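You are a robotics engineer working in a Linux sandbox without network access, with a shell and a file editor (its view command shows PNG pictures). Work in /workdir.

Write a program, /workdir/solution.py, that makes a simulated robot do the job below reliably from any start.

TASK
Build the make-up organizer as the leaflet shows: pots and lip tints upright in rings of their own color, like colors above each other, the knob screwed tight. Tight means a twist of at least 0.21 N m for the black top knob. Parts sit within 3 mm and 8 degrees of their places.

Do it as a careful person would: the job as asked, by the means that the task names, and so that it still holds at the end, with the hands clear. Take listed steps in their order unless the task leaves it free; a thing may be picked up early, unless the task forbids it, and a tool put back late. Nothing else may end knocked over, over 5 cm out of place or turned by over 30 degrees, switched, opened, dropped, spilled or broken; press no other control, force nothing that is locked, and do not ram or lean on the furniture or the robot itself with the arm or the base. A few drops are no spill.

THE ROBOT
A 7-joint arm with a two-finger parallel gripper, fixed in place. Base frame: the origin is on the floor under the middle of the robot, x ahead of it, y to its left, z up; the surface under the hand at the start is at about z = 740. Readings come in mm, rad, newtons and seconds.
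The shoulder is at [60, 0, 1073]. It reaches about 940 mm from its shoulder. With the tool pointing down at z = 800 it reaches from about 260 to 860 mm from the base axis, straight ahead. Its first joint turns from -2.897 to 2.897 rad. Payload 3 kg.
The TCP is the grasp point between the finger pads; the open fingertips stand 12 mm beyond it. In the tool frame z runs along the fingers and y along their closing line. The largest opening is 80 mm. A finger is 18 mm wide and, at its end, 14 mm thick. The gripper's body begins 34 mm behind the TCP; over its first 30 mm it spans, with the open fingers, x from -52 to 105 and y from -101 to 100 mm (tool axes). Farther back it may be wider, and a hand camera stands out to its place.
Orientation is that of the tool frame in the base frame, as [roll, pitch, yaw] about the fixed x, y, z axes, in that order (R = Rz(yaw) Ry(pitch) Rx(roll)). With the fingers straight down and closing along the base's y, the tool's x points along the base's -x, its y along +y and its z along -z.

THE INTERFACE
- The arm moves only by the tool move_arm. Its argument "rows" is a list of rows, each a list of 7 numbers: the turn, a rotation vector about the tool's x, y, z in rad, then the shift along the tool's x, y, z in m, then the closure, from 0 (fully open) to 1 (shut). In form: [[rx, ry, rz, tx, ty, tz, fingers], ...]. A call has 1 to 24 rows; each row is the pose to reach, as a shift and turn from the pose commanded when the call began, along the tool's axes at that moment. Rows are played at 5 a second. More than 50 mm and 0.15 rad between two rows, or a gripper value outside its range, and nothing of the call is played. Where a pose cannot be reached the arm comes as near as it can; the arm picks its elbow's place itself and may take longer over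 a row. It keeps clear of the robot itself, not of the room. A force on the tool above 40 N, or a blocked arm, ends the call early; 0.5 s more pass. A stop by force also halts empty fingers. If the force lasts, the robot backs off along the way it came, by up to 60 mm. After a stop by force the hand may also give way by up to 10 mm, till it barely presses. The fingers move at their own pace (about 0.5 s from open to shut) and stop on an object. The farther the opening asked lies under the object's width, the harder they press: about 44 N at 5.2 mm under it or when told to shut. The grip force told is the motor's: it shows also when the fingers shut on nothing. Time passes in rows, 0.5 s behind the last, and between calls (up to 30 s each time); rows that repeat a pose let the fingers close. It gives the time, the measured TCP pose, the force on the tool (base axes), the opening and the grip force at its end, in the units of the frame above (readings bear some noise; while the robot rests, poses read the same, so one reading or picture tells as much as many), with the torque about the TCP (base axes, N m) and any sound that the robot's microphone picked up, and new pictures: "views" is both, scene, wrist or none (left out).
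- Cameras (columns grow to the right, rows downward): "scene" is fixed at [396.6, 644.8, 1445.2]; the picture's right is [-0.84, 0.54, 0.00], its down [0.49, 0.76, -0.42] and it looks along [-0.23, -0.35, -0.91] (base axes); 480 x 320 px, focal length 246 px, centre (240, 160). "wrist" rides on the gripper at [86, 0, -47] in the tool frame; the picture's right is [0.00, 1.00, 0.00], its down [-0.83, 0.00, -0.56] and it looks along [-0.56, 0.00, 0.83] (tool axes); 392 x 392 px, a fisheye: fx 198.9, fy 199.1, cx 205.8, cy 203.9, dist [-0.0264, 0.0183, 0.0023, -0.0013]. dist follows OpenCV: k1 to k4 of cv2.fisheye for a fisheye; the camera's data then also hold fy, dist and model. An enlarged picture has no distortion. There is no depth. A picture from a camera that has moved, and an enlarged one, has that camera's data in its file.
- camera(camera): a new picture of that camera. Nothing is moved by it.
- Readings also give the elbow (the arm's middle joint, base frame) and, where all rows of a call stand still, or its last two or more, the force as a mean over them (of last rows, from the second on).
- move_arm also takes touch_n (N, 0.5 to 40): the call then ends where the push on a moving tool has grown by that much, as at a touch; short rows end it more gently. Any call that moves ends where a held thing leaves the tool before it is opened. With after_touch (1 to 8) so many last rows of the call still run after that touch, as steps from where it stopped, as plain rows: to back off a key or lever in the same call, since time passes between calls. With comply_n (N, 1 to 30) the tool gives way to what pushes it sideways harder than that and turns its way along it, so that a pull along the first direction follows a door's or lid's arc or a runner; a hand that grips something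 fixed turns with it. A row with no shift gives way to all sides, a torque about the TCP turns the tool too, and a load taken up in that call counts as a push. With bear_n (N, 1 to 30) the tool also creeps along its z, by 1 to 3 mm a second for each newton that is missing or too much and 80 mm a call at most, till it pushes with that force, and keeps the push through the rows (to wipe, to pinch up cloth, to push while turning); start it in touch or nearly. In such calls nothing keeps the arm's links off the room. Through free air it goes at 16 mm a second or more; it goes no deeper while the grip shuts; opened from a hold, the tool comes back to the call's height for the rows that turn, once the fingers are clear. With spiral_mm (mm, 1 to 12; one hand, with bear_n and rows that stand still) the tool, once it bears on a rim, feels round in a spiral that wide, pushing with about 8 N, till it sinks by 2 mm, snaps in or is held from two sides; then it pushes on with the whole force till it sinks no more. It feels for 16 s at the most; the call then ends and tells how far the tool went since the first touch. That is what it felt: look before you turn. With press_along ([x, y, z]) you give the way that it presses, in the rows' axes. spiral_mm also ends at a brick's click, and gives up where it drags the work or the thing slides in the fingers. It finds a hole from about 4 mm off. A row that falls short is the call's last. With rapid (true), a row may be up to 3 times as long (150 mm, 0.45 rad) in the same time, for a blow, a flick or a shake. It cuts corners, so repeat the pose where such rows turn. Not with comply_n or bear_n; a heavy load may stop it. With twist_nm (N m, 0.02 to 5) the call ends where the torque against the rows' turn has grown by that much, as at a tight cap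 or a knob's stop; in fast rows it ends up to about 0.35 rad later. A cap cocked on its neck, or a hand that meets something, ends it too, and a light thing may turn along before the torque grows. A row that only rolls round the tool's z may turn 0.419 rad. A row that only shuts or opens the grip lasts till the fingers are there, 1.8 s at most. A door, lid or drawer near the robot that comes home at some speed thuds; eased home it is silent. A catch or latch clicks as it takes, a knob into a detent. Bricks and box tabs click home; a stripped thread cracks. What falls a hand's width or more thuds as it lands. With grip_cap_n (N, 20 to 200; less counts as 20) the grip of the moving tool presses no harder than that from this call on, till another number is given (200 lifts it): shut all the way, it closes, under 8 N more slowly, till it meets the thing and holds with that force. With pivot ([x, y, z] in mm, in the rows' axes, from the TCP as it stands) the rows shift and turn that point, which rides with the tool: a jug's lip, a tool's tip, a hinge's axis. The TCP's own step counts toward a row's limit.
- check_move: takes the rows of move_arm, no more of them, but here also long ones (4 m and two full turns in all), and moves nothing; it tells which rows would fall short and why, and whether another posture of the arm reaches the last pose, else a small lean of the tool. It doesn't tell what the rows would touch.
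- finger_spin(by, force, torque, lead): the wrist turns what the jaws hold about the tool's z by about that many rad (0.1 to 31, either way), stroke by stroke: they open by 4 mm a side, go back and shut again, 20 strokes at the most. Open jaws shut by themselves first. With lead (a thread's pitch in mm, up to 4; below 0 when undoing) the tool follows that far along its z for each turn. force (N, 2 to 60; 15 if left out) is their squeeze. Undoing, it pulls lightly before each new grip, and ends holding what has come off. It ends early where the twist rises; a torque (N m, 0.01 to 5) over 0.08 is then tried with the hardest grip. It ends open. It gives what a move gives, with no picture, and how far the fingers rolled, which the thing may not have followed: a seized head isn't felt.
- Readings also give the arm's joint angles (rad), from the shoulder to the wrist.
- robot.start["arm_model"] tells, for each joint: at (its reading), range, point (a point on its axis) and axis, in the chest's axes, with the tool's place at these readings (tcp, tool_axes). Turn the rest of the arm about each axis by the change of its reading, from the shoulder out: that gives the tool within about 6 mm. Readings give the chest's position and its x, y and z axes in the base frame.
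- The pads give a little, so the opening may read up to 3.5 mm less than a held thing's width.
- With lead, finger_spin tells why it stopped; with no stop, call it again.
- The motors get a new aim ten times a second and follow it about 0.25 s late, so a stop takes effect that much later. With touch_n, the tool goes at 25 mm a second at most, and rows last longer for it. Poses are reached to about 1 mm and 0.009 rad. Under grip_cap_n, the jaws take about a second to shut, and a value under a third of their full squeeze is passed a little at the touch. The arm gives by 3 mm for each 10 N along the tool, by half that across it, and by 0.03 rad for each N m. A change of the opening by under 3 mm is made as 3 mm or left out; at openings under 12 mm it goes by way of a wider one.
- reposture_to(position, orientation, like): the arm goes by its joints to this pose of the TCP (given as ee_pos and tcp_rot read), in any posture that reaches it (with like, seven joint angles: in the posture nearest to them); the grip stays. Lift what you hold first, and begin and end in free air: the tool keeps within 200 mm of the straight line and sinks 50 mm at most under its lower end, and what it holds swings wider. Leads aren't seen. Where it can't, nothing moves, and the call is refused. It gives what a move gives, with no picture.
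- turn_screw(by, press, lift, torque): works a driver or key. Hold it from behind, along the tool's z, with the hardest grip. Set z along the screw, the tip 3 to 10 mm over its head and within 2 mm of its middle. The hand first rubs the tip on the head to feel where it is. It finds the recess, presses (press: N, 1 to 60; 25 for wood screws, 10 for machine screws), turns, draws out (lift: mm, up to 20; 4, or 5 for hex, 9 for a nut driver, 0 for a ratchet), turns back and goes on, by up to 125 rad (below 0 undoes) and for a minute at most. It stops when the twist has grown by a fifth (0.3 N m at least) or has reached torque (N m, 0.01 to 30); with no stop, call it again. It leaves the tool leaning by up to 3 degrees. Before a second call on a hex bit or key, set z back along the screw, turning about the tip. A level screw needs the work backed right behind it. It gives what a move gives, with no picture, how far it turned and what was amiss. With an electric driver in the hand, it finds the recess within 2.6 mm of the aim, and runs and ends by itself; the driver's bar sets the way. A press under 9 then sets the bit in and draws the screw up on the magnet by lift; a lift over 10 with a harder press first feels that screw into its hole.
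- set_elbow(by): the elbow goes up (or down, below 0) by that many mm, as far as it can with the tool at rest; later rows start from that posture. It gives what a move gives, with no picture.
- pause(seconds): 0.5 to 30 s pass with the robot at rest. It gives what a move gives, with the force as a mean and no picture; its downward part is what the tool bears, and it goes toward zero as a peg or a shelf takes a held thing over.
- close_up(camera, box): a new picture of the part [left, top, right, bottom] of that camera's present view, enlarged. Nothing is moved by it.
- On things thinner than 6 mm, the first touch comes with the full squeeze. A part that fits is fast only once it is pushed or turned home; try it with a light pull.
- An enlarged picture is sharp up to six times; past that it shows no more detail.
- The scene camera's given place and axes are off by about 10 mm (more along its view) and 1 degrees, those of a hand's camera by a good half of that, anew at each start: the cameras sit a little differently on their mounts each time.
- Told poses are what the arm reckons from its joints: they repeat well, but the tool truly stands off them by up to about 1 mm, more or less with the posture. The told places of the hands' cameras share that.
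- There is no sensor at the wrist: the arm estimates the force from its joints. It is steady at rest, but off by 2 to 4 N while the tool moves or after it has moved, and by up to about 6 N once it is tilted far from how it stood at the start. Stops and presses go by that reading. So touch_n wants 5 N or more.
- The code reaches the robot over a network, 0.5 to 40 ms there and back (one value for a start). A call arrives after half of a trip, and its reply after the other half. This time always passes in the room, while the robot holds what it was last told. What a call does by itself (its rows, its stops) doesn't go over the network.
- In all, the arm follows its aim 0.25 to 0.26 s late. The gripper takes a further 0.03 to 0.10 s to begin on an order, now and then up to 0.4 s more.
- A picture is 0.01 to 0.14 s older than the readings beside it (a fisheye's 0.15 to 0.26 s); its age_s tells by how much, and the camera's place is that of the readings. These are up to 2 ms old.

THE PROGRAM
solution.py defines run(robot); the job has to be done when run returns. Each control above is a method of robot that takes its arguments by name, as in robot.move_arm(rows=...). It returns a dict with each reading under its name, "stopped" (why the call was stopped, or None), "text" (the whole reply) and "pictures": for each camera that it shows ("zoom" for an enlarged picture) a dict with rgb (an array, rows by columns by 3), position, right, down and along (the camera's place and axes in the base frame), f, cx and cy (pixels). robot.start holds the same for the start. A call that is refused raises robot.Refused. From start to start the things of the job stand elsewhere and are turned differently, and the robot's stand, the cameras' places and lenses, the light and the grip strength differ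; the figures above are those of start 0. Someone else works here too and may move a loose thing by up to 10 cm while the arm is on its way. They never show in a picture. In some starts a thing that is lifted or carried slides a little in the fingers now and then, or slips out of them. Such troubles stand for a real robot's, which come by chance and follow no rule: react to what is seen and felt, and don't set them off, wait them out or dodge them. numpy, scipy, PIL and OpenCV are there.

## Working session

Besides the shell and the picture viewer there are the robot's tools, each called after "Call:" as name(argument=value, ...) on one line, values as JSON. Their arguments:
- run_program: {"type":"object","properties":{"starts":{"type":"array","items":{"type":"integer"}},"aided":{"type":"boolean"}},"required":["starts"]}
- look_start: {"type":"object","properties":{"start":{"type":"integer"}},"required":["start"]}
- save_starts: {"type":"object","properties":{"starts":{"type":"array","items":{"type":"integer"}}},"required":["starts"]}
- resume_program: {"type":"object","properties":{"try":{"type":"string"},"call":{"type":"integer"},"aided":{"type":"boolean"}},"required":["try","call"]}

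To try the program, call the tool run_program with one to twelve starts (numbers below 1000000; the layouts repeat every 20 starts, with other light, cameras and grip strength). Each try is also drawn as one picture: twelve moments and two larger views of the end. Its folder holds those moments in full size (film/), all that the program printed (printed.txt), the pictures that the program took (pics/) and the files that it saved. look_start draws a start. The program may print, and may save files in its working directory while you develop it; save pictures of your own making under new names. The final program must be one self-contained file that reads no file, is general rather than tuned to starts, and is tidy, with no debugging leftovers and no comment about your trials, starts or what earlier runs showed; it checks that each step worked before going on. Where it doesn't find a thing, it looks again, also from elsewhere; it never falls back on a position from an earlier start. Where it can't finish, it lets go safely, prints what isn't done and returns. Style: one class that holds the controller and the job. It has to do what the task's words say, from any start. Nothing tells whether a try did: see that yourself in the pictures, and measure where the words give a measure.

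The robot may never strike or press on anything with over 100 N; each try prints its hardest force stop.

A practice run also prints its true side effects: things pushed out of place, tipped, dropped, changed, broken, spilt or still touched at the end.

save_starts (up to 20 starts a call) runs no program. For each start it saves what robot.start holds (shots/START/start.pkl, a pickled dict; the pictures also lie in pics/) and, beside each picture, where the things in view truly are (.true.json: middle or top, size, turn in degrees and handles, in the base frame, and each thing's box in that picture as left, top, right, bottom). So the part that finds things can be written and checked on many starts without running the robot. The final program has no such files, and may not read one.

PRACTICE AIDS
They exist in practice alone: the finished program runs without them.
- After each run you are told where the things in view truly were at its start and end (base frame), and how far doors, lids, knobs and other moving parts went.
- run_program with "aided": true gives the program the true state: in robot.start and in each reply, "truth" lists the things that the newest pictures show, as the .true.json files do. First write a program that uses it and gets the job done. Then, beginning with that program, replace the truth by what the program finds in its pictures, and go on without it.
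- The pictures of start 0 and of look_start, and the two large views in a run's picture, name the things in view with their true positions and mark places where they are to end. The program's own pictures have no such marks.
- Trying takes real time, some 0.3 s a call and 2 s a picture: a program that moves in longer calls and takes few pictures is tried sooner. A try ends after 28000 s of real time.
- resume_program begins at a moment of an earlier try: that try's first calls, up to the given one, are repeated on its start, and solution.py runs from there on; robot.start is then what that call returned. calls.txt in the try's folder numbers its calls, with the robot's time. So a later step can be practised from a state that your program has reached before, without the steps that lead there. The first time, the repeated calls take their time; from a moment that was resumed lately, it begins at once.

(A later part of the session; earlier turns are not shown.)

```bash
cd /workdir && cat src/e_find.py src/f_plan.py
```

```text
    # ------------------------------------------------------------ looking

    def look_around(self, target, distance, radius, count, leans=(0, 0.3), but=None, earlier=()):
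        """Pictures of the target from sides that differ as much as reach and room allow."""
        target = np.asarray(target, float)
        rotations = np.array([downward(heading, lean) for heading in np.arange(16) * np.pi / 8 for lean in leans])
        tools = pose(target - rotations @ (distance * VIEW + CAMERA), rotations)
        points = carry(tools, self.load_points(self.opening))
        tools = tools[(self.postures(tools)[1] > 0.2) & (gaps(points, self.obstacles(self.held)).min(1) > 14)
                      & (points[..., 2].min(1) > 78)]
        if not len(tools):
            return self.look_around(target, distance + 50, radius, count, (0.3, 0, -0.3), but) if distance < 420 else []
        eyes = carry(tools, [CAMERA])[:, 0]
        spots = target + lattice((-8, 8), (-8, 8), (0, 8))
        clear = np.array([(free_run(eye, spots, self.obstacles(but)) > 1).mean() for eye in eyes])
        sides = [unit(self.eye(picture)[:3, 3] - target) for picture in earlier]
        pictures = []
        while len(pictures) < count and clear.max() > -1:
            novelty = np.min([np.linalg.norm(unit(eyes - target) - side, axis=1) for side in sides]
                             + [np.full(len(tools), 0.8)], 0)
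            best = np.argmax(2 * clear + novelty - 0.08 * np.array([apart(t, self.aim)[1] for t in tools]))
            clear[best] = -9
            if self.reachable(tools[best]):
                self.travel(tools[best])
                pictures.append(self.snap(target, radius))
                sides.append(unit(eyes[best] - target))
        return pictures

    def spot_base(self, picture, axes):
        """The best match for the base's four rings in one picture, and its score."""
        views = self.views([picture], [])
        key = np.array([*np.multiply(CORNERS['purple'], POT_RING), PLATE])
        results = [(0, None)]
        for seed in self.seeds('purple', views, (*axes, [PLATE]), 8):
            rotations = np.array([yaw(angle) for angle in np.arange(36) * np.pi / 18])
            results.append(self.search(BASE, pose(seed - rotations @ key, rotations), views, (5, 5, 0), (0, 0, 0.08)))
        return max(results, key=lambda result: result[0])

    def find_site(self):
        """Finds the base, then measures its place and the hand camera's seat from close by."""
        room = np.arange(-100, 1000, 6), np.arange(-1000, 1000, 6)
        for azimuth in (None, 0.8, 0, -0.8, 1.6, -1.6):
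            self.set_site(pose((0, 0, 752)))
            self.fixtures, self.mount = [block((-2000, 2000), (-2000, 2000), (-100, 120))], np.eye(4)
            pictures = []
            if azimuth is not None:
                pictures = self.look_around(yaw(azimuth) @ (620, 0, 0), 420, 400, 1, (0.3,))
            pictures.append(self.develop(self.robot.camera(camera='scene')['pictures']['scene'], wrist=False))
            score, found = max((self.spot_base(picture, room) for picture in pictures), key=lambda result: result[0])
            if score < 0.3:
                continue
            self.set_site(self.site @ found)
            self.fixtures = BOARD_SOLIDS + BASE_SOLIDS + self.leaflet(175, 0)
            pictures = self.look_around((0, 0, 20), 310, 160, 1, (0.5, 0.3))
            score, found = self.spot_base(pictures[0], [np.arange(-150, 150, 4)] * 2)
            if score < 0.4:
                continue
            self.set_site(self.site @ found)
            pictures += self.look_around((0, 0, 20), 290, 120, 3, (-0.2, -0.05), earlier=pictures)
            self.calibrate(pictures)
            pictures += self.look_around((0, 0, 20), 260, 120, 3, (0.45, 0.3), earlier=pictures[:1])
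            if self.calibrate(pictures) > 0.45:
                return pictures
        raise RuntimeError('the base was not found')

    @staticmethod
    def leaflet(foot, angle):
        """Steps that cover the leaflet, which leans back behind the board."""
        return [block((foot + 0.55 * z, foot + 400), (-500, 500), (TABLE + z, TABLE + z + 12), angle)
                for z in range(0, 264, 12)]

    def find_leaflet(self, pictures):
        xs, ys = np.arange(165.0, 260), np.arange(-120.0, 121, 10)
        feet = []
        for view in self.views([p for p in pictures if self.eye(p)[0, 3] < 190], self.obstacles()[:-22]):
            white, seen = self.sample(view, lattice(xs, ys, [TABLE]).reshape(len(xs), -1, 3).swapaxes(0, 1), COLORS.index('white'))
            paper = ndimage.minimum_filter1d(white > 0, 7, origin=-3) & seen
            feet += [(xs[k], y) for k, y, row in zip(paper.argmax(1), ys, seen) if k > 3 and row[:k].all()]
        if len(feet) > 10:
            x, y = np.array(feet).T
            lines = lattice(xs, np.arange(-0.2, 0.2, 0.01))
            foot, slope = lines[(abs(lines[:, :1] + lines[:, 1:] * y - x) < 2).sum(1).argmax()]
            self.fixtures = BOARD_SOLIDS + BASE_SOLIDS + self.leaflet(foot - 2, -slope)

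    def rate(self, part, start, views, solids, reaches=(4, 3, 2, 1.2, 1)):
        """Fits the part from a rough pose, freely and as resting level. Gives the better score and pose."""
        def scored(placed, support):
            points = carry(placed, part.shape.points[::3])
            astray = max(gaps(points, solids).min() - 3, -gaps(points, BOARD_SOLIDS[:2]).min() - 2, 0)
            return (support + self.match(part.shape, placed[None], views)[0]) / 2 - min(astray / 20, 0.3), placed

        score, placed = scored(*self.fit(part.shape, start, views, solids, np.repeat((3, 0.1), 3), reaches))
        axis = abs(placed[2, :3]).argmax()
        if part.flat or axis == 2 and abs(placed[2, 2]) > 0.8:
            level = swing(placed[:3, axis], UP * np.sign(placed[2, axis])) @ placed[:3, :3]
        else:
            axis, level = 0, swing(placed[:3, 2], unit(placed[:3, 2] * (1, 1, 0))) @ placed[:3, :3]
        height = min((ground + part.size[axis] / 2 for ground in (TABLE, 0, PLATE)), key=lambda z: abs(z - placed[2, 3]))
        if abs(height - placed[2, 3]) < 4 and apart(placed, pose(rotation=level))[1] < 0.3:
            resting = scored(*self.fit(part.shape, pose((*placed[:2, 3], height), level), views, solids,
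                                       np.array([3, 3, 0.1, 1e-4, 1e-4, 0.1]), reaches[-3:]))
            return max((score, placed), (resting[0] + 0.06, resting[1]), key=lambda result: result[0])
        return score, placed

    def locate(self, part, pictures, low, high):
        """The best score and pose for the part, lying in any way, between two corners."""
        solids = self.obstacles(part)
        views = self.views(pictures, solids)
        turns = np.array([yaw(angle) for angle in np.arange(16) * np.pi / 8])
        stances = {'tier': [turns], 'collar': [turns[:1], turns @ turn([np.pi / 2, 0, 0])]}.get(
            part.kind, [turns, turns @ turn([np.pi / 2, 0, 0])] + [turn([[np.pi, 0, 0]])] * part.round)
        keys = part.shape.skin[part.shape.colors == COLORS.index(part.color)]
        rough = []
        for seed in self.seeds(part.color, views, [np.arange(a, b, 6) for a, b in zip(low, high)], 6):
            near = [view for view in views if self.sample(view, seed + lattice(*[(-8, 8)] * 3), 0)[1].any()]
            for rotations in stances:
                rotations = rotations[np.arange(128) % len(rotations)]
                shares = self.random.random((128, 1))
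                anchors = self.random.choice(keys, 128) * shares + keys.mean(0) * (1 - shares)
                poses = pose(seed - (rotations @ anchors[..., None])[..., 0], rotations)
                poses = poses[np.argsort(-self.match(part.shape, poses, near))[:7]]
                spin = np.array([0.3, 0.3, 1]) * min(0.25, 8 / part.size.max())
                rough.append((*self.search(part.shape, poses, near, 3, spin), near))
        rough.sort(key=lambda result: -result[0])
        return max([(0, None)] + [self.rate(part, placed, near, solids) for score, placed, near in rough[:5] if score > 0.1],
                   key=lambda result: result[0])

    def note(self, part, placed):
        """Keeps the part's pose; one whose ends are alike is taken to be the right way up."""
        if placed[2, 2] < 0 and (part.flat or part.kind == 'collar'):
            placed = placed @ pose(rotation=turn([np.pi, 0, 0]))
        part.pose, part.seen = placed, placed[:3, 3]

    def find_in_holders(self, pictures):
        """Finds the rails and dividers that stand in the slots of their holders."""
        parts = [part for part in self.parts if part.flat]
        for k, part in enumerate(parts):
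            part.pose = pose((*HOLDERS[part.kind][k % 4], part.size[2] / 2))
        for part in parts:
            solids = self.obstacles(part)
            placed, support = self.fit(part.shape, part.pose, pictures, solids, np.array([4, 1, 0.3, 0.02, 1e-3, 0.01]),
                                       (6, 4, 3, 2, 1.2, 1))
            part.pose = None
            if support + self.match(part.shape, placed[None], self.views(pictures, solids))[0] > 2 * SURE:
                self.note(part, placed)

    def survey(self, pictures, leans=(-0.15, 0.15), zones=ZONES):
        """Looks over the table for all parts that are missing. Doubtful finds get a closer look."""
        pictures = list(pictures)
        for zone in zones:
            pictures += self.look_around((*zone, 10), 330, 175, 3, leans)
        if all(part.pose is None for part in self.parts):
            self.find_leaflet(pictures)
            self.find_in_holders(pictures)
        for part in sorted(self.parts, key=lambda part: -part.size.prod() * (part.kind != 'tier')):
            if part.pose is None:
                score, placed = self.locate(part, pictures, (-260, -520, -6), (230, 480, 130))
                if score > SURE + 0.1:
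                    self.note(part, placed)
                elif score > 0.15:
                    self.look_for(part, placed[:3, 3], 40)

    def look_for(self, part, spot, span):
        """Looks for the part within a span of the spot, and tells whether it is there."""
        part.pose, reach = None, span + part.size.max() / 2
        pictures = self.look_around(spot, 190 + reach, reach, 3, (-0.25, 0.05, 0.3))
        low, high = spot - reach, spot + reach
        score, placed = self.locate(part, pictures, (*low[:2], max(low[2], -6)), (*high[:2], min(high[2], 130)))
        if score > 0.15 and span > 40:
            return self.look_for(part, placed[:3, 3], 15)
        if score > SURE:
            self.note(part, placed)
        return score > SURE

    def find(self, part):
        """Finds a part that is missing: first near to where it was last, then all over the table."""
        if part.seen is not None and self.look_for(part, np.array([*part.seen[:2], 25]), 125):
            return
        for leans, zones in (((0.05, 0.35), ZONES + OUTSKIRTS), ((-0.35, -0.1), ZONES + OUTSKIRTS)):
            self.survey([], leans, zones)
            if part.pose is not None:
                return
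        raise LookupError(f'the {part.name} was not found')

    def confirm(self, part, expected):
        """The part's pose if a picture from here shows it where it is expected, else None."""
        solids = self.obstacles(part)
        views = self.views([self.snap(expected[:3, 3], 0.7 * part.size.max() + 12)], solids)
        spin = 1.5 / part.size.max()
        placed, support = self.fit(part.shape, expected, views, solids, np.array([1.5, 1.5, 0.3, spin / 4, spin / 4, spin]))
        score = (support + self.match(part.shape, placed[None], views)[0]) / 2
        return placed if score > SURE - 0.05 and apart(placed, expected)[0] < 4 else None

    # ------------------------------------------------------------ planning

    def ranked(self, tools, opening, solids, risks):
        """Yields the tool poses that leave room and lie in reach, each after its risk, the safer ones first."""
        points = hand_points(opening)
        room = gaps(carry(tools, points[::11]), solids, 8).min(1)
        tools, risks, room = [values[(room > 1.2) & (risks < np.inf)] for values in (tools, risks, room)]
        if len(tools):
            margins = self.postures(tools)[1]
            risks = risks + 0.6 / margins.clip(0.1, 0.6)
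            order = [k for k in np.argsort(risks + 10 / room) if margins[k] > 0.12]
            for some in (order[first:first + 40] for first in range(0, len(order), 40)):
                room = gaps(carry(tools[some], points), solids, 8).min(1)
                for risk, k in sorted((risks[k] + 10 / gap, k) for k, gap in zip(some, room) if gap > 1.2):
                    yield risk, tools[k]

    def grasps(self, part, leans, faces=False):
        """Tool poses that would hold the part between level fingers, and the risk of each hold."""
        centre, axis, (low, high) = part.pose[:3, 3], part.pose[:3, 2], part.stretch
        anchors = centre + np.linspace(low + 3, high - 3, int((high - low) / 6) + 1)[:, None] * axis
        if part.flat:
            closings = [part.pose[:3, 1]]
            spread = np.arange(12 - part.size[0] / 2, part.size[0] / 2 - 11, 7.5)
            anchors = anchors[-1] + spread[:, None] * part.pose[:3, 0]
        elif faces:
            closings, axis, low, high, anchors = [axis], UP, 3 - part.width / 2, part.width / 2 - 3, [centre, centre + 4 * UP]
        elif not part.round:
            closings = part.pose[:3, :2].T
        elif abs(axis[2]) > 0.995:
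            closings = [yaw(angle)[0] for angle in np.arange(12) * np.pi / 12]
        else:
            closings = [np.cross(axis, UP)]
        rotations = np.array([downward(np.arctan2(y, x) + side, lean) for x, y, _ in closings
                              for side in (-np.pi / 2, np.pi / 2) for lean in leans])
        depths = np.array([0.0, 3, 6, 8, 10])
        i, j, k = lattice(*[range(len(a)) for a in (rotations, anchors, depths)]).astype(int).T
        rotations, anchors = rotations[i], np.array(anchors)[j]
        tools = pose(anchors - depths[k, None] * rotations[:, :, 2], rotations)
        steps = np.arange(-20.0, 21)
        along = ((anchors - centre) @ axis)[:, None] + steps
        x, z = np.moveaxis(steps[:, None] * (axis @ rotations)[:, None, ::2], -1, 0)
        inset = np.min([9 - abs(x), 12 - z - depths[k, None], 9 + z + depths[k, None]], 0)
        hold = ((inset / 4).clip(0, 1) * (along >= low) * (along <= high)).sum(1)
        risks = 30 / hold.clip(1, 14) + np.linalg.norm((anchors - centre)[:, :2], axis=1) / 40
        risks += 1.5 * rotations[:, 2, 0] ** 2
        if part.flat:
            risks += (((centre - anchors) * rotations[:, :, 0]).sum(1) + part.size[0] / 2 - 50).clip(0) / 30
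        return tools, np.where(hold > 5, risks, np.inf)

    def places(self, part):
        """All poses in which the part would be in its place."""
        if part.flat:
            radius = 81.3 if part.kind == 'rail' else 42.7
            taken = [other.pose[:2, 3] for other in self.parts if other.done and other.kind == part.kind and other is not part]
            middles = [(yaw(angle) @ (radius, 0, part.level), angle + (part.kind == 'rail') * np.pi / 2) for angle in QUARTERS]
            return np.array([pose(middle, yaw(angle + side)) for middle, angle in middles for side in (0, np.pi)
                             if all(np.linalg.norm(middle[:2] - other) > 10 for other in taken)])
        middle = np.zeros(2)
        if part.kind == 'pot':
            middle = np.multiply(CORNERS[part.color], POT_RING)
        elif part.kind == 'tint':
            middle = carry(self.tier.pose, [*np.multiply(CORNERS[part.color], TINT_RING), 0])[:2]
        return pose((*middle, part.level), [yaw(angle) for angle in np.arange(24 if part.round else 1) * np.pi / 12])

    def in_place(self, part):
        places = self.places(part)
        place = places[np.argmin([np.dot(apart(place, part.pose), (1, 30)) for place in places])]
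        angle = np.arccos(min(part.pose[2, 2], 1)) if part.round else apart(place, part.pose)[1]
        return apart(place, part.pose)[0] < 2.7 and angle < (0.04 if part.kind == 'rail' else 0.1)

    @staticmethod
    def resting(part, grip, stance):
        """The safest tool pose that lets the part stand or lie at the origin, and its risk."""
        x, y, z = grip.pose[2, :3]
        lean = np.arctan2(x, -z) if abs(y) < 0.7 else np.pi / 2
        if stance == 'lie' or part.kind == 'collar':
            lean = wrap(2 * lean + np.pi * (stance == 'lie')) / 2
        elif stance == 'upend':
            lean = wrap(lean + np.pi)
        options = []
        for share in (0, 0.35, 0.7, 1):
            slant = np.sign(lean) * min(abs(lean), share * part.slant / (1 + (stance == 'lie')))
            tool = pose(rotation=downward(0, lean - slant))
            placed = tool @ inv(grip.pose)
            tool[:3, 3] -= (*placed[:2, 3], carry(placed, part.shape.points)[:, 2].min())
            room = carry(tool, grip.points)[:, 2].min()
            options.append((10 / min(room, 8) + 6 * abs(slant) + abs(lean) if room > 1.2 else np.inf, tool))
        return min(options, key=lambda option: option[0])

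    def berth(self, part, grip, stance):
        """The risk and the tool pose of the safest way to put the part in its place, or to stand
        or lay it on a free spot."""
        solids = self.obstacles(part)
        if stance == 'place':
            places = self.places(part)
            tools = places @ pose(rotation=yaw(part.round * np.arctan2(*grip.pose[:2, 1]))) @ grip.pose
            eyes = carry(tools, [CAMERA])[:, 0]
            hidden = [free_run(eye, np.array([(*place[:2, 3], part.level)]), solids)[0] < 1
                      for eye, place in zip(eyes, places)]
            leans = np.arccos(-tools[:, 2, 2].clip(-1, 1))
            risks = 4 * leans + 2 * np.array(hidden)
            if part.kind == 'knob' and (leans[0] > 0.06 or np.linalg.norm(grip.pose[:2, 3]) > 3):
                return np.inf, None
        else:
            risk, tool = self.resting(part, grip, stance)
            spots = lattice(np.arange(-130, 131, 43), np.arange(-450, 451, 45), [0])
            board = beside(spots, np.array(BOARD_SOLIDS[1:2]))[:, 0]
            spots[:, 2] = TABLE * (board > 0)
            free = beside(spots, np.array(solids[2:])).min(1) - part.size.max() / 2
            good = (free > 25) & (abs(board) > part.size.max() / 2 + np.where(board > 0, 25, 4))
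            i, j = lattice(np.flatnonzero(good), range(12)).astype(int).T
            tools = pose(spots[i], np.array([yaw(angle) for angle in np.arange(12) * np.pi / 6])[j]) @ tool
            risks = risk + 100 / free[i].clip(1, 110) + np.linalg.norm(spots[i] - part.seen, axis=1) / 400
            if stance == 'lie':
                home = (self.shoulder() - spots[i]) * (1, 1, 0)
                risks += abs(np.linalg.norm(home, axis=1) - 560) / 80 - 3 * (tools[:, :3, :3] @ grip.pose[2, :3] * unit(home)).sum(1)
        risks = risks + 0.05 * np.linalg.norm(tools[:, :3, 0] - self.aim[:3, 0], axis=1)
        return next(self.ranked(tools, grip.width + 7, solids, risks), (np.inf, None))

    def plan(self, part, stance):
        """The safest grip with which the part can be taken and brought to the stance, or None."""
        leans = np.arange(-8, 9) * 0.125
        if stance == 'place':
            leans = [0] if part.kind == 'knob' else [-0.42, -0.28, -0.14, -0.07, 0, 0.07, 0.14, 0.28, 0.42]
        families = [(part.width, self.grasps(part, leans))]
        if stance == 'lie' and abs(part.pose[2, 2]) < 0.15 and part.size[2] < 50:
            families.append((part.size[2], self.grasps(part, leans, faces=True)))
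        grips = {}
        for width, (tools, risks) in families:
            points = hand_points(width + 7)
            for risk, tool in self.ranked(tools, width + 12, self.obstacles(), risks):
                held = (inv(tool) @ part.pose)[:3] * (25, 25, 25, 0.5)
                grips.setdefault(tuple(np.round(held[:, 2 * part.round:]).ravel()),
                                 Record(pose=inv(part.pose) @ tool, width=width, points=points, risk=risk))
        least = [(grip.risk + 2.5 + (0 if stance == 'place' else self.resting(part, grip, stance)[0] + 1.5), grip)
                 for grip in grips.values()]
        best, limit = None, np.inf
        for bound, grip in sorted(least, key=lambda entry: entry[0])[:300 if stance == 'place' else 25]:
            if bound >= limit:
                break
            risk, tool = self.berth(part, grip, stance)
            if grip.risk + risk < limit and self.reachable(part.pose @ grip.pose, tool):
                best, limit = grip, grip.risk + risk - 0.3
        return best
```

```bash
cd /workdir && cat src/g_job.py dev/wrap.py dev/off.py dev/show.py; ls runs data; nproc
```

```text
    # ------------------------------------------------------------ handling

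    def take(self, part, grip):
        """Comes over the part, sees that it is still there, grips it and lifts it."""
        self.travel(raised(part.pose @ grip.pose, 45), grip.width + 12)
        placed = self.confirm(part, part.pose)
        if placed is None:
            part.pose = None
            raise RuntimeError(f'the {part.name} is not where it was')
        pick = placed @ grip.pose
        self.go(raised(pick, 32), rest=0)
        blocked = self.go(pick, 8, 2, touch_n=8)
        if not blocked:
            self.set_jaws(0)
        if blocked or not -4 < self.reading['opening'] - grip.width < 2.5:
            self.set_jaws(grip.width + 12)
            part.pose = None
            raise RuntimeError(f'the fingers missed the {part.name}')
        held = inv(self.tool()) @ placed
        held[1, 3] = 0
        square = abs(held[1, :3]).argmax()
        if part.round and abs(held[1, 2]) < 0.7:
            held[:3, :3] = swing(held[:3, 2], unit(held[:3, 2] * (1, 0, 1))) @ held[:3, :3]
        else:
            held[:3, :3] = swing(held[:3, square], np.array([0, np.sign(held[1, square]), 0])) @ held[:3, :3]
        grip.pose, grip.opening = inv(held), self.reading['opening']
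        self.held, self.grip, part.pose, part.done = part, grip, None, False
        self.go(raised(self.aim, 30), 10, 0)

    def gauge(self, picture):
        """Measures how the part sits in the fingers, and tells whether it has slid."""
        part, tool = self.held, self.tool()
        expected, solids, axes = tool @ inv(self.grip.pose), self.obstacles(), tool[:3, :3]
        views = self.views([picture], solids)
        firm = np.array([0.7, 0.4, 0.7, 0.005, 0.01, 0.005])
        placed, support = self.fit(part.shape, expected, views, solids, firm, (2, 1.2, 1), axes)
        tries = np.array([tool @ nudge((x, 0, z, 0, pitch, 0)) @ inv(self.grip.pose)
                          for x, z, pitch in self.random.normal(size=(500, 3)) * (4, 5, 0.25)])
        starts = [expected, *tries[np.argsort(-self.match(part.shape, tries, views))[:4]]]
        slid, better = max((self.fit(part.shape, start, views, solids, firm * (6, 1, 6, 1, 15, 1), (4, 3, 2, 1.2, 1), axes)
                            for start in starts), key=lambda result: result[1])
        has_slid = better > support + 0.1 and np.dot(apart(slid, placed), (1, 30)) > 2
        self.grip.pose = inv(slid if has_slid else placed) @ tool
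        return has_slid

    def hover(self, stance):
        """Brings the part over its berth, allowing for how it sits in the fingers. Gives the stance
        that is still to be had and the part's pose in it."""
        part = self.held
        for _ in range(4):
            ladder = STANCES[STANCES.index(stance):]
            stance, tool = next(((s, tool) for s in ladder for tool in [self.berth(part, self.grip, s)[1]]
                                 if tool is not None), (stance, None))
            if tool is None:
                raise RuntimeError(f'there is no room to put the {part.name} down')
            target = tool @ inv(self.grip.pose)
            self.travel(raised(tool, 24 + (stance == 'place') * (part.entry - part.level + part.size[2] / 2)))
            if not self.gauge(self.snap((self.aim @ inv(self.grip.pose))[:3, 3], 0.5 * part.size.max() + 22)):
                break
        return stance, target

    def align(self, target):
        """Looks at the part just over its place, and gives the tool pose that brings it in."""
        part = self.held
        picture = self.snap((*target[:2, 3], part.entry + 4), 75)
        self.gauge(picture)
        solids = self.obstacles() + self.solids_of(part, self.tool() @ inv(self.grip.pose))
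        form, start = (self.tier.shape, self.tier.pose) if part.kind == 'tint' else (BASE, np.eye(4))
        found = self.fit(form, start, [picture], solids, np.array([0.8, 0.8, 0.3, 1e-3, 1e-3, 0.004]), (2, 1.2, 1))[0]
        return found @ inv(start) @ target @ self.grip.pose

    def height_over(self, target):
        return (self.tool() @ inv(self.grip.pose))[2, 3] - target[2, 3]

    def feel_in(self):
        """Lets the tool feel round for the opening, and push the part in."""
        self.reading = self.robot.move_arm(rows=self.rows([self.aim] * 2), views='none', bear_n=9, spiral_mm=4,
                                           press_along=(-self.aim[2, :3]).tolist())
        self.aim = self.tool()

    def insert(self, target):
        """Lowers the part into its place and tells whether it went in."""
        part = self.held
        rise = part.entry - part.level + part.size[2] / 2 + 4
        self.go(raised(target @ self.grip.pose, rise), 10, 2)
        tool = self.align(target)
        self.settle(raised(tool, rise), part.size[0] / 2 * (not part.round))
        if part.kind == 'knob':
            return self.start_thread(target)
        self.go(raised(self.aim, -rise - 2.5), 4, touch_n=8)
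        if self.height_over(target) > 2.5 and not part.flat:
            self.feel_in()
        if self.height_over(target) < 2.5:
            self.gauge(self.snap(target[:3, 3], 0.5 * part.size.max() + 22))
            if self.height_over(target) < 2.5 and (self.tool() @ inv(self.grip.pose))[2, 2] > 0.998:
                return True
        self.go(raised(self.aim, rise + 15 - self.height_over(target)), 8)
        return False

    def start_thread(self, target):
        self.go(raised(self.aim, -10), 2, touch_n=6)
        return True

    def tighten(self):
        """Screws the knob down till it is tight."""
        self.held = None
        for _ in range(5):
            self.reading = self.robot.finger_spin(by=31, force=25, torque=0.35, lead=1.25)
            self.aim, self.opening = self.tool(), self.reading['opening']
            if self.reading['stopped']:
                return 'torque' in self.reading['stopped']
        return False

    def let_go(self):
        """Opens the fingers, rises, and gives the pose in which the part was left."""
        placed = self.tool() @ inv(self.grip.pose)
        self.held = None
        self.set_jaws(max(self.grip.width + 7, self.reading['opening']))
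        self.go(raised(self.aim, 20), 10, 0)
        self.go(raised(self.aim, 30), 15, 2)
        return placed

    def deliver(self, stance):
        """Puts the held part in its place, or down on a free spot, and looks at how it came to rest."""
        part = self.held
        for attempt in range(6):
            stance, target = self.hover('stand' if attempt > 3 and stance == 'place' and not part.flat else stance)
            if stance != 'place':
                self.go(raised(target @ self.grip.pose, -6), 4, touch_n=6)
                break
            if self.insert(target):
                break
        tight = part.kind != 'knob' or stance != 'place' or self.tighten()
        part.seen = self.let_go()[:3, 3]
        placed = self.confirm(part, target) if stance == 'place' else None
        if placed is not None:
            self.note(part, placed)
        if placed is None or not self.in_place(part):
            self.look_for(part, part.seen, 25)
        part.done = stance == 'place' and tight and part.pose is not None and self.in_place(part)

    # ------------------------------------------------------------ the job

    def move(self, part, stance):
        grip = self.plan(part, stance)
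        if grip:
            self.take(part, grip)
            self.deliver(stance)
        return bool(grip)

    def advance(self, parts):
        """Takes one of the parts a step nearer to its place, or else clears room round it."""
        for part in self.parts:
            if part.pose is None:
                self.find(part)
        for stance in STANCES:
            for part in parts:
                if (stance != 'place' or part.pose[2, 2] > 0.8) and self.move(part, stance):
                    return
        near = sorted((other for other in self.parts if other.round and not other.done),
                      key=lambda other: apart(other.pose, parts[0].pose)[0])
        if not any(self.move(other, stance) for other in near[:5] for stance in STANCES[1:]):
            raise LookupError(f'the {parts[0].name} cannot be gripped')

    def back_off(self):
        """After a step that went wrong: rises, and puts down what is still in the fingers."""
        self.go(raised(self.tool(), 40), 15)
        if self.held:
            self.deliver('stand')

    def pursue(self, open_task):
        """Works on the parts of which the test is true, until there are none."""
        for _ in range(24):
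            parts = list(filter(open_task, self.parts))
            if not parts:
                return
            try:
                self.advance(parts)
            except RuntimeError as trouble:
                print(f'Trying again: {trouble}.')
                self.back_off()
        raise LookupError(f'the {parts[0].name} would not go in')

    def build(self):
        self.survey(self.find_site())
        self.pursue(lambda part: part.kind in ('collar', 'knob') and part.pose is not None and part.pose[2, 2] <= 0.8)
        for kind in KINDS:
            self.pursue(lambda part: part.kind == kind and not part.done)

    def work(self):
        try:
            self.build()
        except (LookupError, RuntimeError, self.robot.Refused) as trouble:
            print(f'Stopping: {trouble}.')
        self.go(raised(self.aim, 80))
        missing = [part.name for part in self.parts if not part.done]
        print(f'Not done: {", ".join(missing)}.' if missing else 'The organizer is built.')


def run(robot):
    Organizer(robot).work()


# ======== dev wrapper
import pickle, time, base64, zlib, traceback
np.set_printoptions(precision=2, suppress=True, linewidth=200)
class Counting:
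    def __init__(s, r, start, n): s.r=r; s.n=n; s.start=start; s.Refused=r.Refused; s.wall=0
    def __getattr__(s, k):
        f=getattr(s.r,k)
        def g(**kw):
            s.n+=1; t=time.time(); out=f(**kw); s.wall+=time.time()-t
            if k=='finger_spin' or 'spiral_mm' in kw or out.get('sound') or (out.get('stopped') and 'as much' not in out['stopped']) or (k=='check_move' and 'short' in out['text']): LOG.append(f"   [{s.n} {k}] {out.get('stopped')} | {out.get('sound')} | {out['text'][:420] if k!='move_arm' or 'spiral_mm' in kw else ''}")
            return out
        return g
LOG=[]
def desc(T):
    return 'None' if T is None else f"{T[:3,3].round(1)} ax{T[:3,2].round(3)} yaw{np.degrees(np.arctan2(T[1,0],T[0,0])):.1f}"
class Dev(Organizer):
    count=0; pending=None
    def log(s,*a): LOG.append(f"{s.robot.n:4d} t{s.reading['t']:.0f} "+' '.join(str(x) for x in a))
    def develop(s,shot,wrist=True):
        p=super().develop(shot,wrist); p.jpg=cv2.imencode('.png',shot['rgb'])[1]; p.call=s.robot.n; return p
    def keep(s,tag,pictures,**kw):
        ps=[Record(**{k:v for k,v in vars(p).items() if k not in('lab','likeness','eye','depth')}) for p in pictures]
        name=f'{s.robot.n:04d}_{tag}.pkl'
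        pickle.dump(dict(pictures=ps,state=s.state(),**kw),open(name,'wb'))
    def state(s):
        return dict(site=s.site,mount=s.mount,aim=s.aim,opening=s.opening,fixtures=s.fixtures,n=s.robot.n,reading={k:v for k,v in s.reading.items() if k!='pictures'},
                    parts=[{k:v for k,v in vars(p).items() if k in('pose','seen','done','tries')} for p in s.parts],held=[i for i,p in enumerate(s.parts) if p is s.held],
                    grip=s.grip and Record(**{k:v for k,v in vars(s.grip).items() if k!='points'}),start={k:(v if k!='pictures' else {'wrist':{**v['wrist'],'rgb':np.zeros(v['wrist']['rgb'].shape[:2]+(0,))}}) for k,v in s.robot.start.items()})
    def snap(s,*a):
        s.last=super().snap(*a); return s.last
    def fit(s,*a,**k):
        r=super().fit(*a,**k); s.fits=getattr(s,'fits',[])[-12:]+[(a[1],*r)]; return r
    def find_leaflet(s,P):
        s.keep('survey',P); super().find_leaflet(P); lf=s.fixtures[-22]; s.log('leaflet',round(lf[0]-lf[3]),round(lf[2],3))
    def calibrate(s,P):
        q=super().calibrate(P); s.log('calibrate',round(q,2),s.site[:3,3],s.mount[:3,3]); return q
    def find_in_holders(s,P):
        super().find_in_holders(P)
        for (a,T,q),p in zip(s.fits[-8:],s.parts): s.log('holder',p.name,round(q,2),desc(p.pose))
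    def locate(s,part,P,lo,hi):
        t=time.process_time(); r=super().locate(part,P,lo,hi); s.log('locate',part.name,round(r[0],2),desc(r[1]),f'{time.process_time()-t:.1f}s')
        if len(P)<6: s.keep('locate',P,part=part.name,result=r,box=(lo,hi))
        return r
    def confirm(s,part,T):
        r=super().confirm(part,T); a,F,q=s.fits[-1]; m=s.match(part.shape,F[None],s.views([s.last],s.obstacles(part)))[0]
        s.log('confirm',part.name,'FAIL' if r is None else 'ok',f'sup {q:.2f} match {m:.2f} d',(F-T)[:3,3],(turn_of(F[:3,:3]@T[:3,:3].T)*1e3).round()); s.keep('confirm',[s.last],part=part.name,expected=T,result=(q,F)); return r
    def plan(s,part,stance):
        t=time.process_time(); g=super().plan(part,stance)
        if g: T=part.pose@g.pose; s.log('PLAN',part.name,stance,f'risk {g.risk:.1f} w{g.width} at',inv(g.pose)[:3,3].round(1),f'lean {np.arcsin(T[2,0]):.2f} head {np.degrees(np.arctan2(-T[0,1],T[1,1])):.0f} {time.process_time()-t:.1f}s')
        else: s.log('PLAN',part.name,stance,f'none {time.process_time()-t:.1f}s')
        return g
    def take(s,part,grip):
        super().take(part,grip); s.log('took',part.name,grip.opening,inv(grip.pose)[:3,3])
    def gauge(s,p):
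        a=s.grip.pose; st=s.state(); r=super().gauge(p); A,B=inv(a),inv(s.grip.pose); T=inv(s.tool()); w=max(s.fits[-5:],key=lambda f:f[2]); W=T@w[1]
        s.log('gauge','SLID' if r else '',f'sup {s.fits[-6][2]:.2f} d',(B-A)[:3,3],(turn_of(B[:3,:3]@A[:3,:3].T)*1e3).round(),f'wide {w[2]:.2f}',(W-A)[:3,3],(turn_of(W[:3,:3]@A[:3,:3].T)*1e3).round())
        s.keep('gauge',[p],part=s.held.name,before=a,expected=s.tool()@A,result=(0,s.tool()@B)); return r
    def hover(s,stance):
        r=super().hover(stance); T=s.aim; s.log('hover',r[0],desc(r[1]),f'lean {np.arcsin(T[2,0]):.2f} head {np.degrees(np.arctan2(-T[0,1],T[1,1])):.0f}'); return r
    def align(s,T):
        r=super().align(T); a,F,q=s.fits[-1]; D=F@inv(a); s.log(f'align sup {q:.2f}',(D@T-T)[:3,3],(turn_of(D[:3,:3])*1e3).round()); return r
    def settle(s,goal,lever=0):
        n=s.robot.n; super().settle(goal,lever); T=s.tool(); s.log('settle',s.robot.n-n,(T-goal)[:3,3],(turn_of(T[:3,:3]@goal[:3,:3].T)*1e3).round())
    def height_over(s,T):
        h=super().height_over(T)
        if s.pending!=s.robot.n: s.log('height',(s.tool()@inv(s.grip.pose)-T)[:3,3],'F',(np.array(s.reading['wrist_force'])@s.site[:3,:3]).round(1))
        s.pending=s.robot.n; return h
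    def insert(s,T):
        r=super().insert(T); s.log('insert',r or 'MISSED'); return r
    def deliver(s,stance):
        p=s.held; super().deliver(stance); s.log('== delivered',p.name,stance,p.done,desc(p.pose))
    def advance(s,parts):
        pickle.dump(s.state(),open(f'{s.robot.n:04d}_state.pkl','wb'))
        try: super().advance(parts)
        except Exception as e: s.log('!! TROUBLE',repr(e)); raise
    def survey(s,*a,**k):
        if not (RESUME and s.count==0): super().survey(*a,**k)
        s.count+=1
    def find_site(s): return [] if RESUME else super().find_site()
RESUME=None
def run(robot):
    st=RESUME and pickle.loads(zlib.decompress(base64.b64decode(RESUME))); t=time.time()
    o=Dev(Counting(robot,st['start'] if st else robot.start,st['n'] if st else 0))
    if st:
        for k in('site','mount','aim','opening','fixtures','reading'): setattr(o,k,st[k])
        for p,d in zip(o.parts,st['parts']): vars(p).update(d)
    try: o.work()
    except Exception: print(traceback.format_exc()[-900:])
    finally:
        print(f"calls {o.robot.n} sim {o.reading['t']:.0f}s wall {time.time()-t:.0f}s in calls {o.robot.wall:.0f}s; missed {sum('MISSED' in l for l in LOG)} slid {sum('SLID' in l for l in LOG)} fail {sum('FAIL' in l for l in LOG)}")
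        open('log.txt','w').write('\n'.join(LOG)+'\n'); pickle.dump(o.state(),open('end.pkl','wb'))
import pickle,sys,glob,time
sys.path.insert(0,'/workdir')
exec(''.join(open(f).read() for f in sorted(glob.glob('/workdir/src/*.py'))))
np.set_printoptions(precision=2,suppress=True,linewidth=170)
def load(i,calibrated=True):
    S,st,B=pickle.load(open(f'/workdir/data/s{i}.pkl','rb')); o=Organizer(Record(start=st)); P={}
    for p in S:
        if p['box'] is None: continue
        q=o.develop(p); q.tool=p['T']; q.opening=80; q.rgb=p['rgb']; P[p['name']]=q
    o.set_site(B); o.fixtures=BOARD_SOLIDS+BASE_SOLIDS
    if calibrated:
        o.quality=o.calibrate([P[n] for n in('a_0','b_0','c_0','d_0')])
    return o,P,st,B
def draw(o,p,items,solids=(),sc=2,reach=1.5,rgb=None):
    im=cv2.resize((p.rgb if rgb is None else rgb)[:,:,::-1],None,fx=sc,fy=sc,interpolation=cv2.INTER_CUBIC); E=inv(o.eye(p))
    for form,T in items:
        e=o.measure(p,form,T,reach,solids)
        for X,col in((e.points,(0,255,0)),(e.points+e.across*e.miss[:,None],(255,255,0))):
            c=carry(E,X); u=(c[:,:2]/c[:,2:]*p.focal+p.centre)*sc
            for a,b in u.astype(int): cv2.circle(im,(a,b),1 if col[0]==0 else 0,col,-1)
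    return im
def mont(ims,cols,out='/workdir/tmp/a.png'):
    ims=list(ims)
    while len(ims)%cols: ims.append(ims[0]*0)
    cv2.imwrite(out,np.vstack([np.hstack(ims[k:k+cols]) for k in range(0,len(ims),cols)]))
def revive(p):
    rgb=p.rgb.astype(np.float32)/255
    p.lab=cv2.GaussianBlur(cv2.cvtColor(rgb,cv2.COLOR_RGB2Lab),(0,0),0.7); p.likeness=likeness(cv2.GaussianBlur(rgb,(0,0),0.9)); return p
def blank(site,mount):
    o=Organizer(Record(start=pickle.load(open('/workdir/data/s0.pkl','rb'))[1])); o.set_site(site); o.mount=mount; o.fixtures=BOARD_SOLIDS+BASE_SOLIDS; return o
def part_of(o,name): return [p for p in o.parts if p.name==name][0]
def unpack(f):
    d=pickle.load(open(f,'rb')); st=d['state'] if 'state' in d else d; o=Organizer(Record(start=st['start']))
    for k in('site','mount','aim','opening','fixtures','reading','grip'): setattr(o,k,st[k])
    for p,q in zip(o.parts,st['parts']): vars(p).update(q)
    o.held=o.parts[st['held'][0]] if st['held'] else None
    for p in d.get('pictures',[]): p.rgb=cv2.imdecode(p.jpg,1); revive(p)
    return o,d.get('pictures'),d
def outline(o,p,items,sc=1.3,text=''):
    im=cv2.resize(p.rgb[:,:,::-1],None,fx=sc,fy=sc,interpolation=cv2.INTER_CUBIC); E=inv(o.eye(p))
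    for form,T,col,solids in items:
        if T is None: continue
        e=o.measure(p,form,T,8,solids); c=carry(E,e.points); u=(c[:,:2]/c[:,2:]*p.focal+p.centre)*sc
        for a,b in u.astype(int): cv2.circle(im,(a,b),1,col,-1)
    cv2.putText(im,text,(3,14),0,.5,(0,255,255)); return im
# show.py run call call ... : saved pictures with the fitted outlines
exec(open('/workdir/dev/off.py').read())
run=glob.glob(f'/workdir/runs/{sys.argv[1]}*')[0]; ims=[]
for n in sys.argv[2:]:
    for f in sorted(glob.glob(f'{run}/{int(n):04d}_*.pkl')):
        if 'state' in f: continue
        o,P,d=unpack(f); part=part_of(o,d['part']) if 'part' in d else None
        for p in P[:3]: ims.append(outline(o,p,[(part.shape,d.get('expected'),(255,0,255),[]),(part.shape,d['result'][1],(0,255,0),[])],text=f.split('/')[-1]))
mont(ims,min(len(ims),3 if len(ims)<10 else 4))
data:
s0.pkl
s1.pkl
s10.pkl
s11.pkl
s12.pkl
s13.pkl
s14.pkl
s15.pkl
s16.pkl
s17.pkl
s18.pkl
s19.pkl
s2.pkl
s3.pkl
s4.pkl
s5.pkl
s6.pkl
s7.pkl
s8.pkl
s9.pkl

runs:
002_start6
003_start0
004_start0
005_start0
006_start0
006_start1
006_start2
006_start3
006_start4
006_start5
006_start6
006_start7
006_start8
006_start9
007_start10
007_start11
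007_start12
007_start13
007_start14
007_start15
007_start16
007_start17
007_start18
007_start19
008_start0
009_start0
010_start0
011_start0
012_start0
013_start0
014_start0
015_start0
016_start0
017_start0
017_start1
017_start2
017_start20
017_start5
017_start9
018_start0
018_start2
018_start9
2
```

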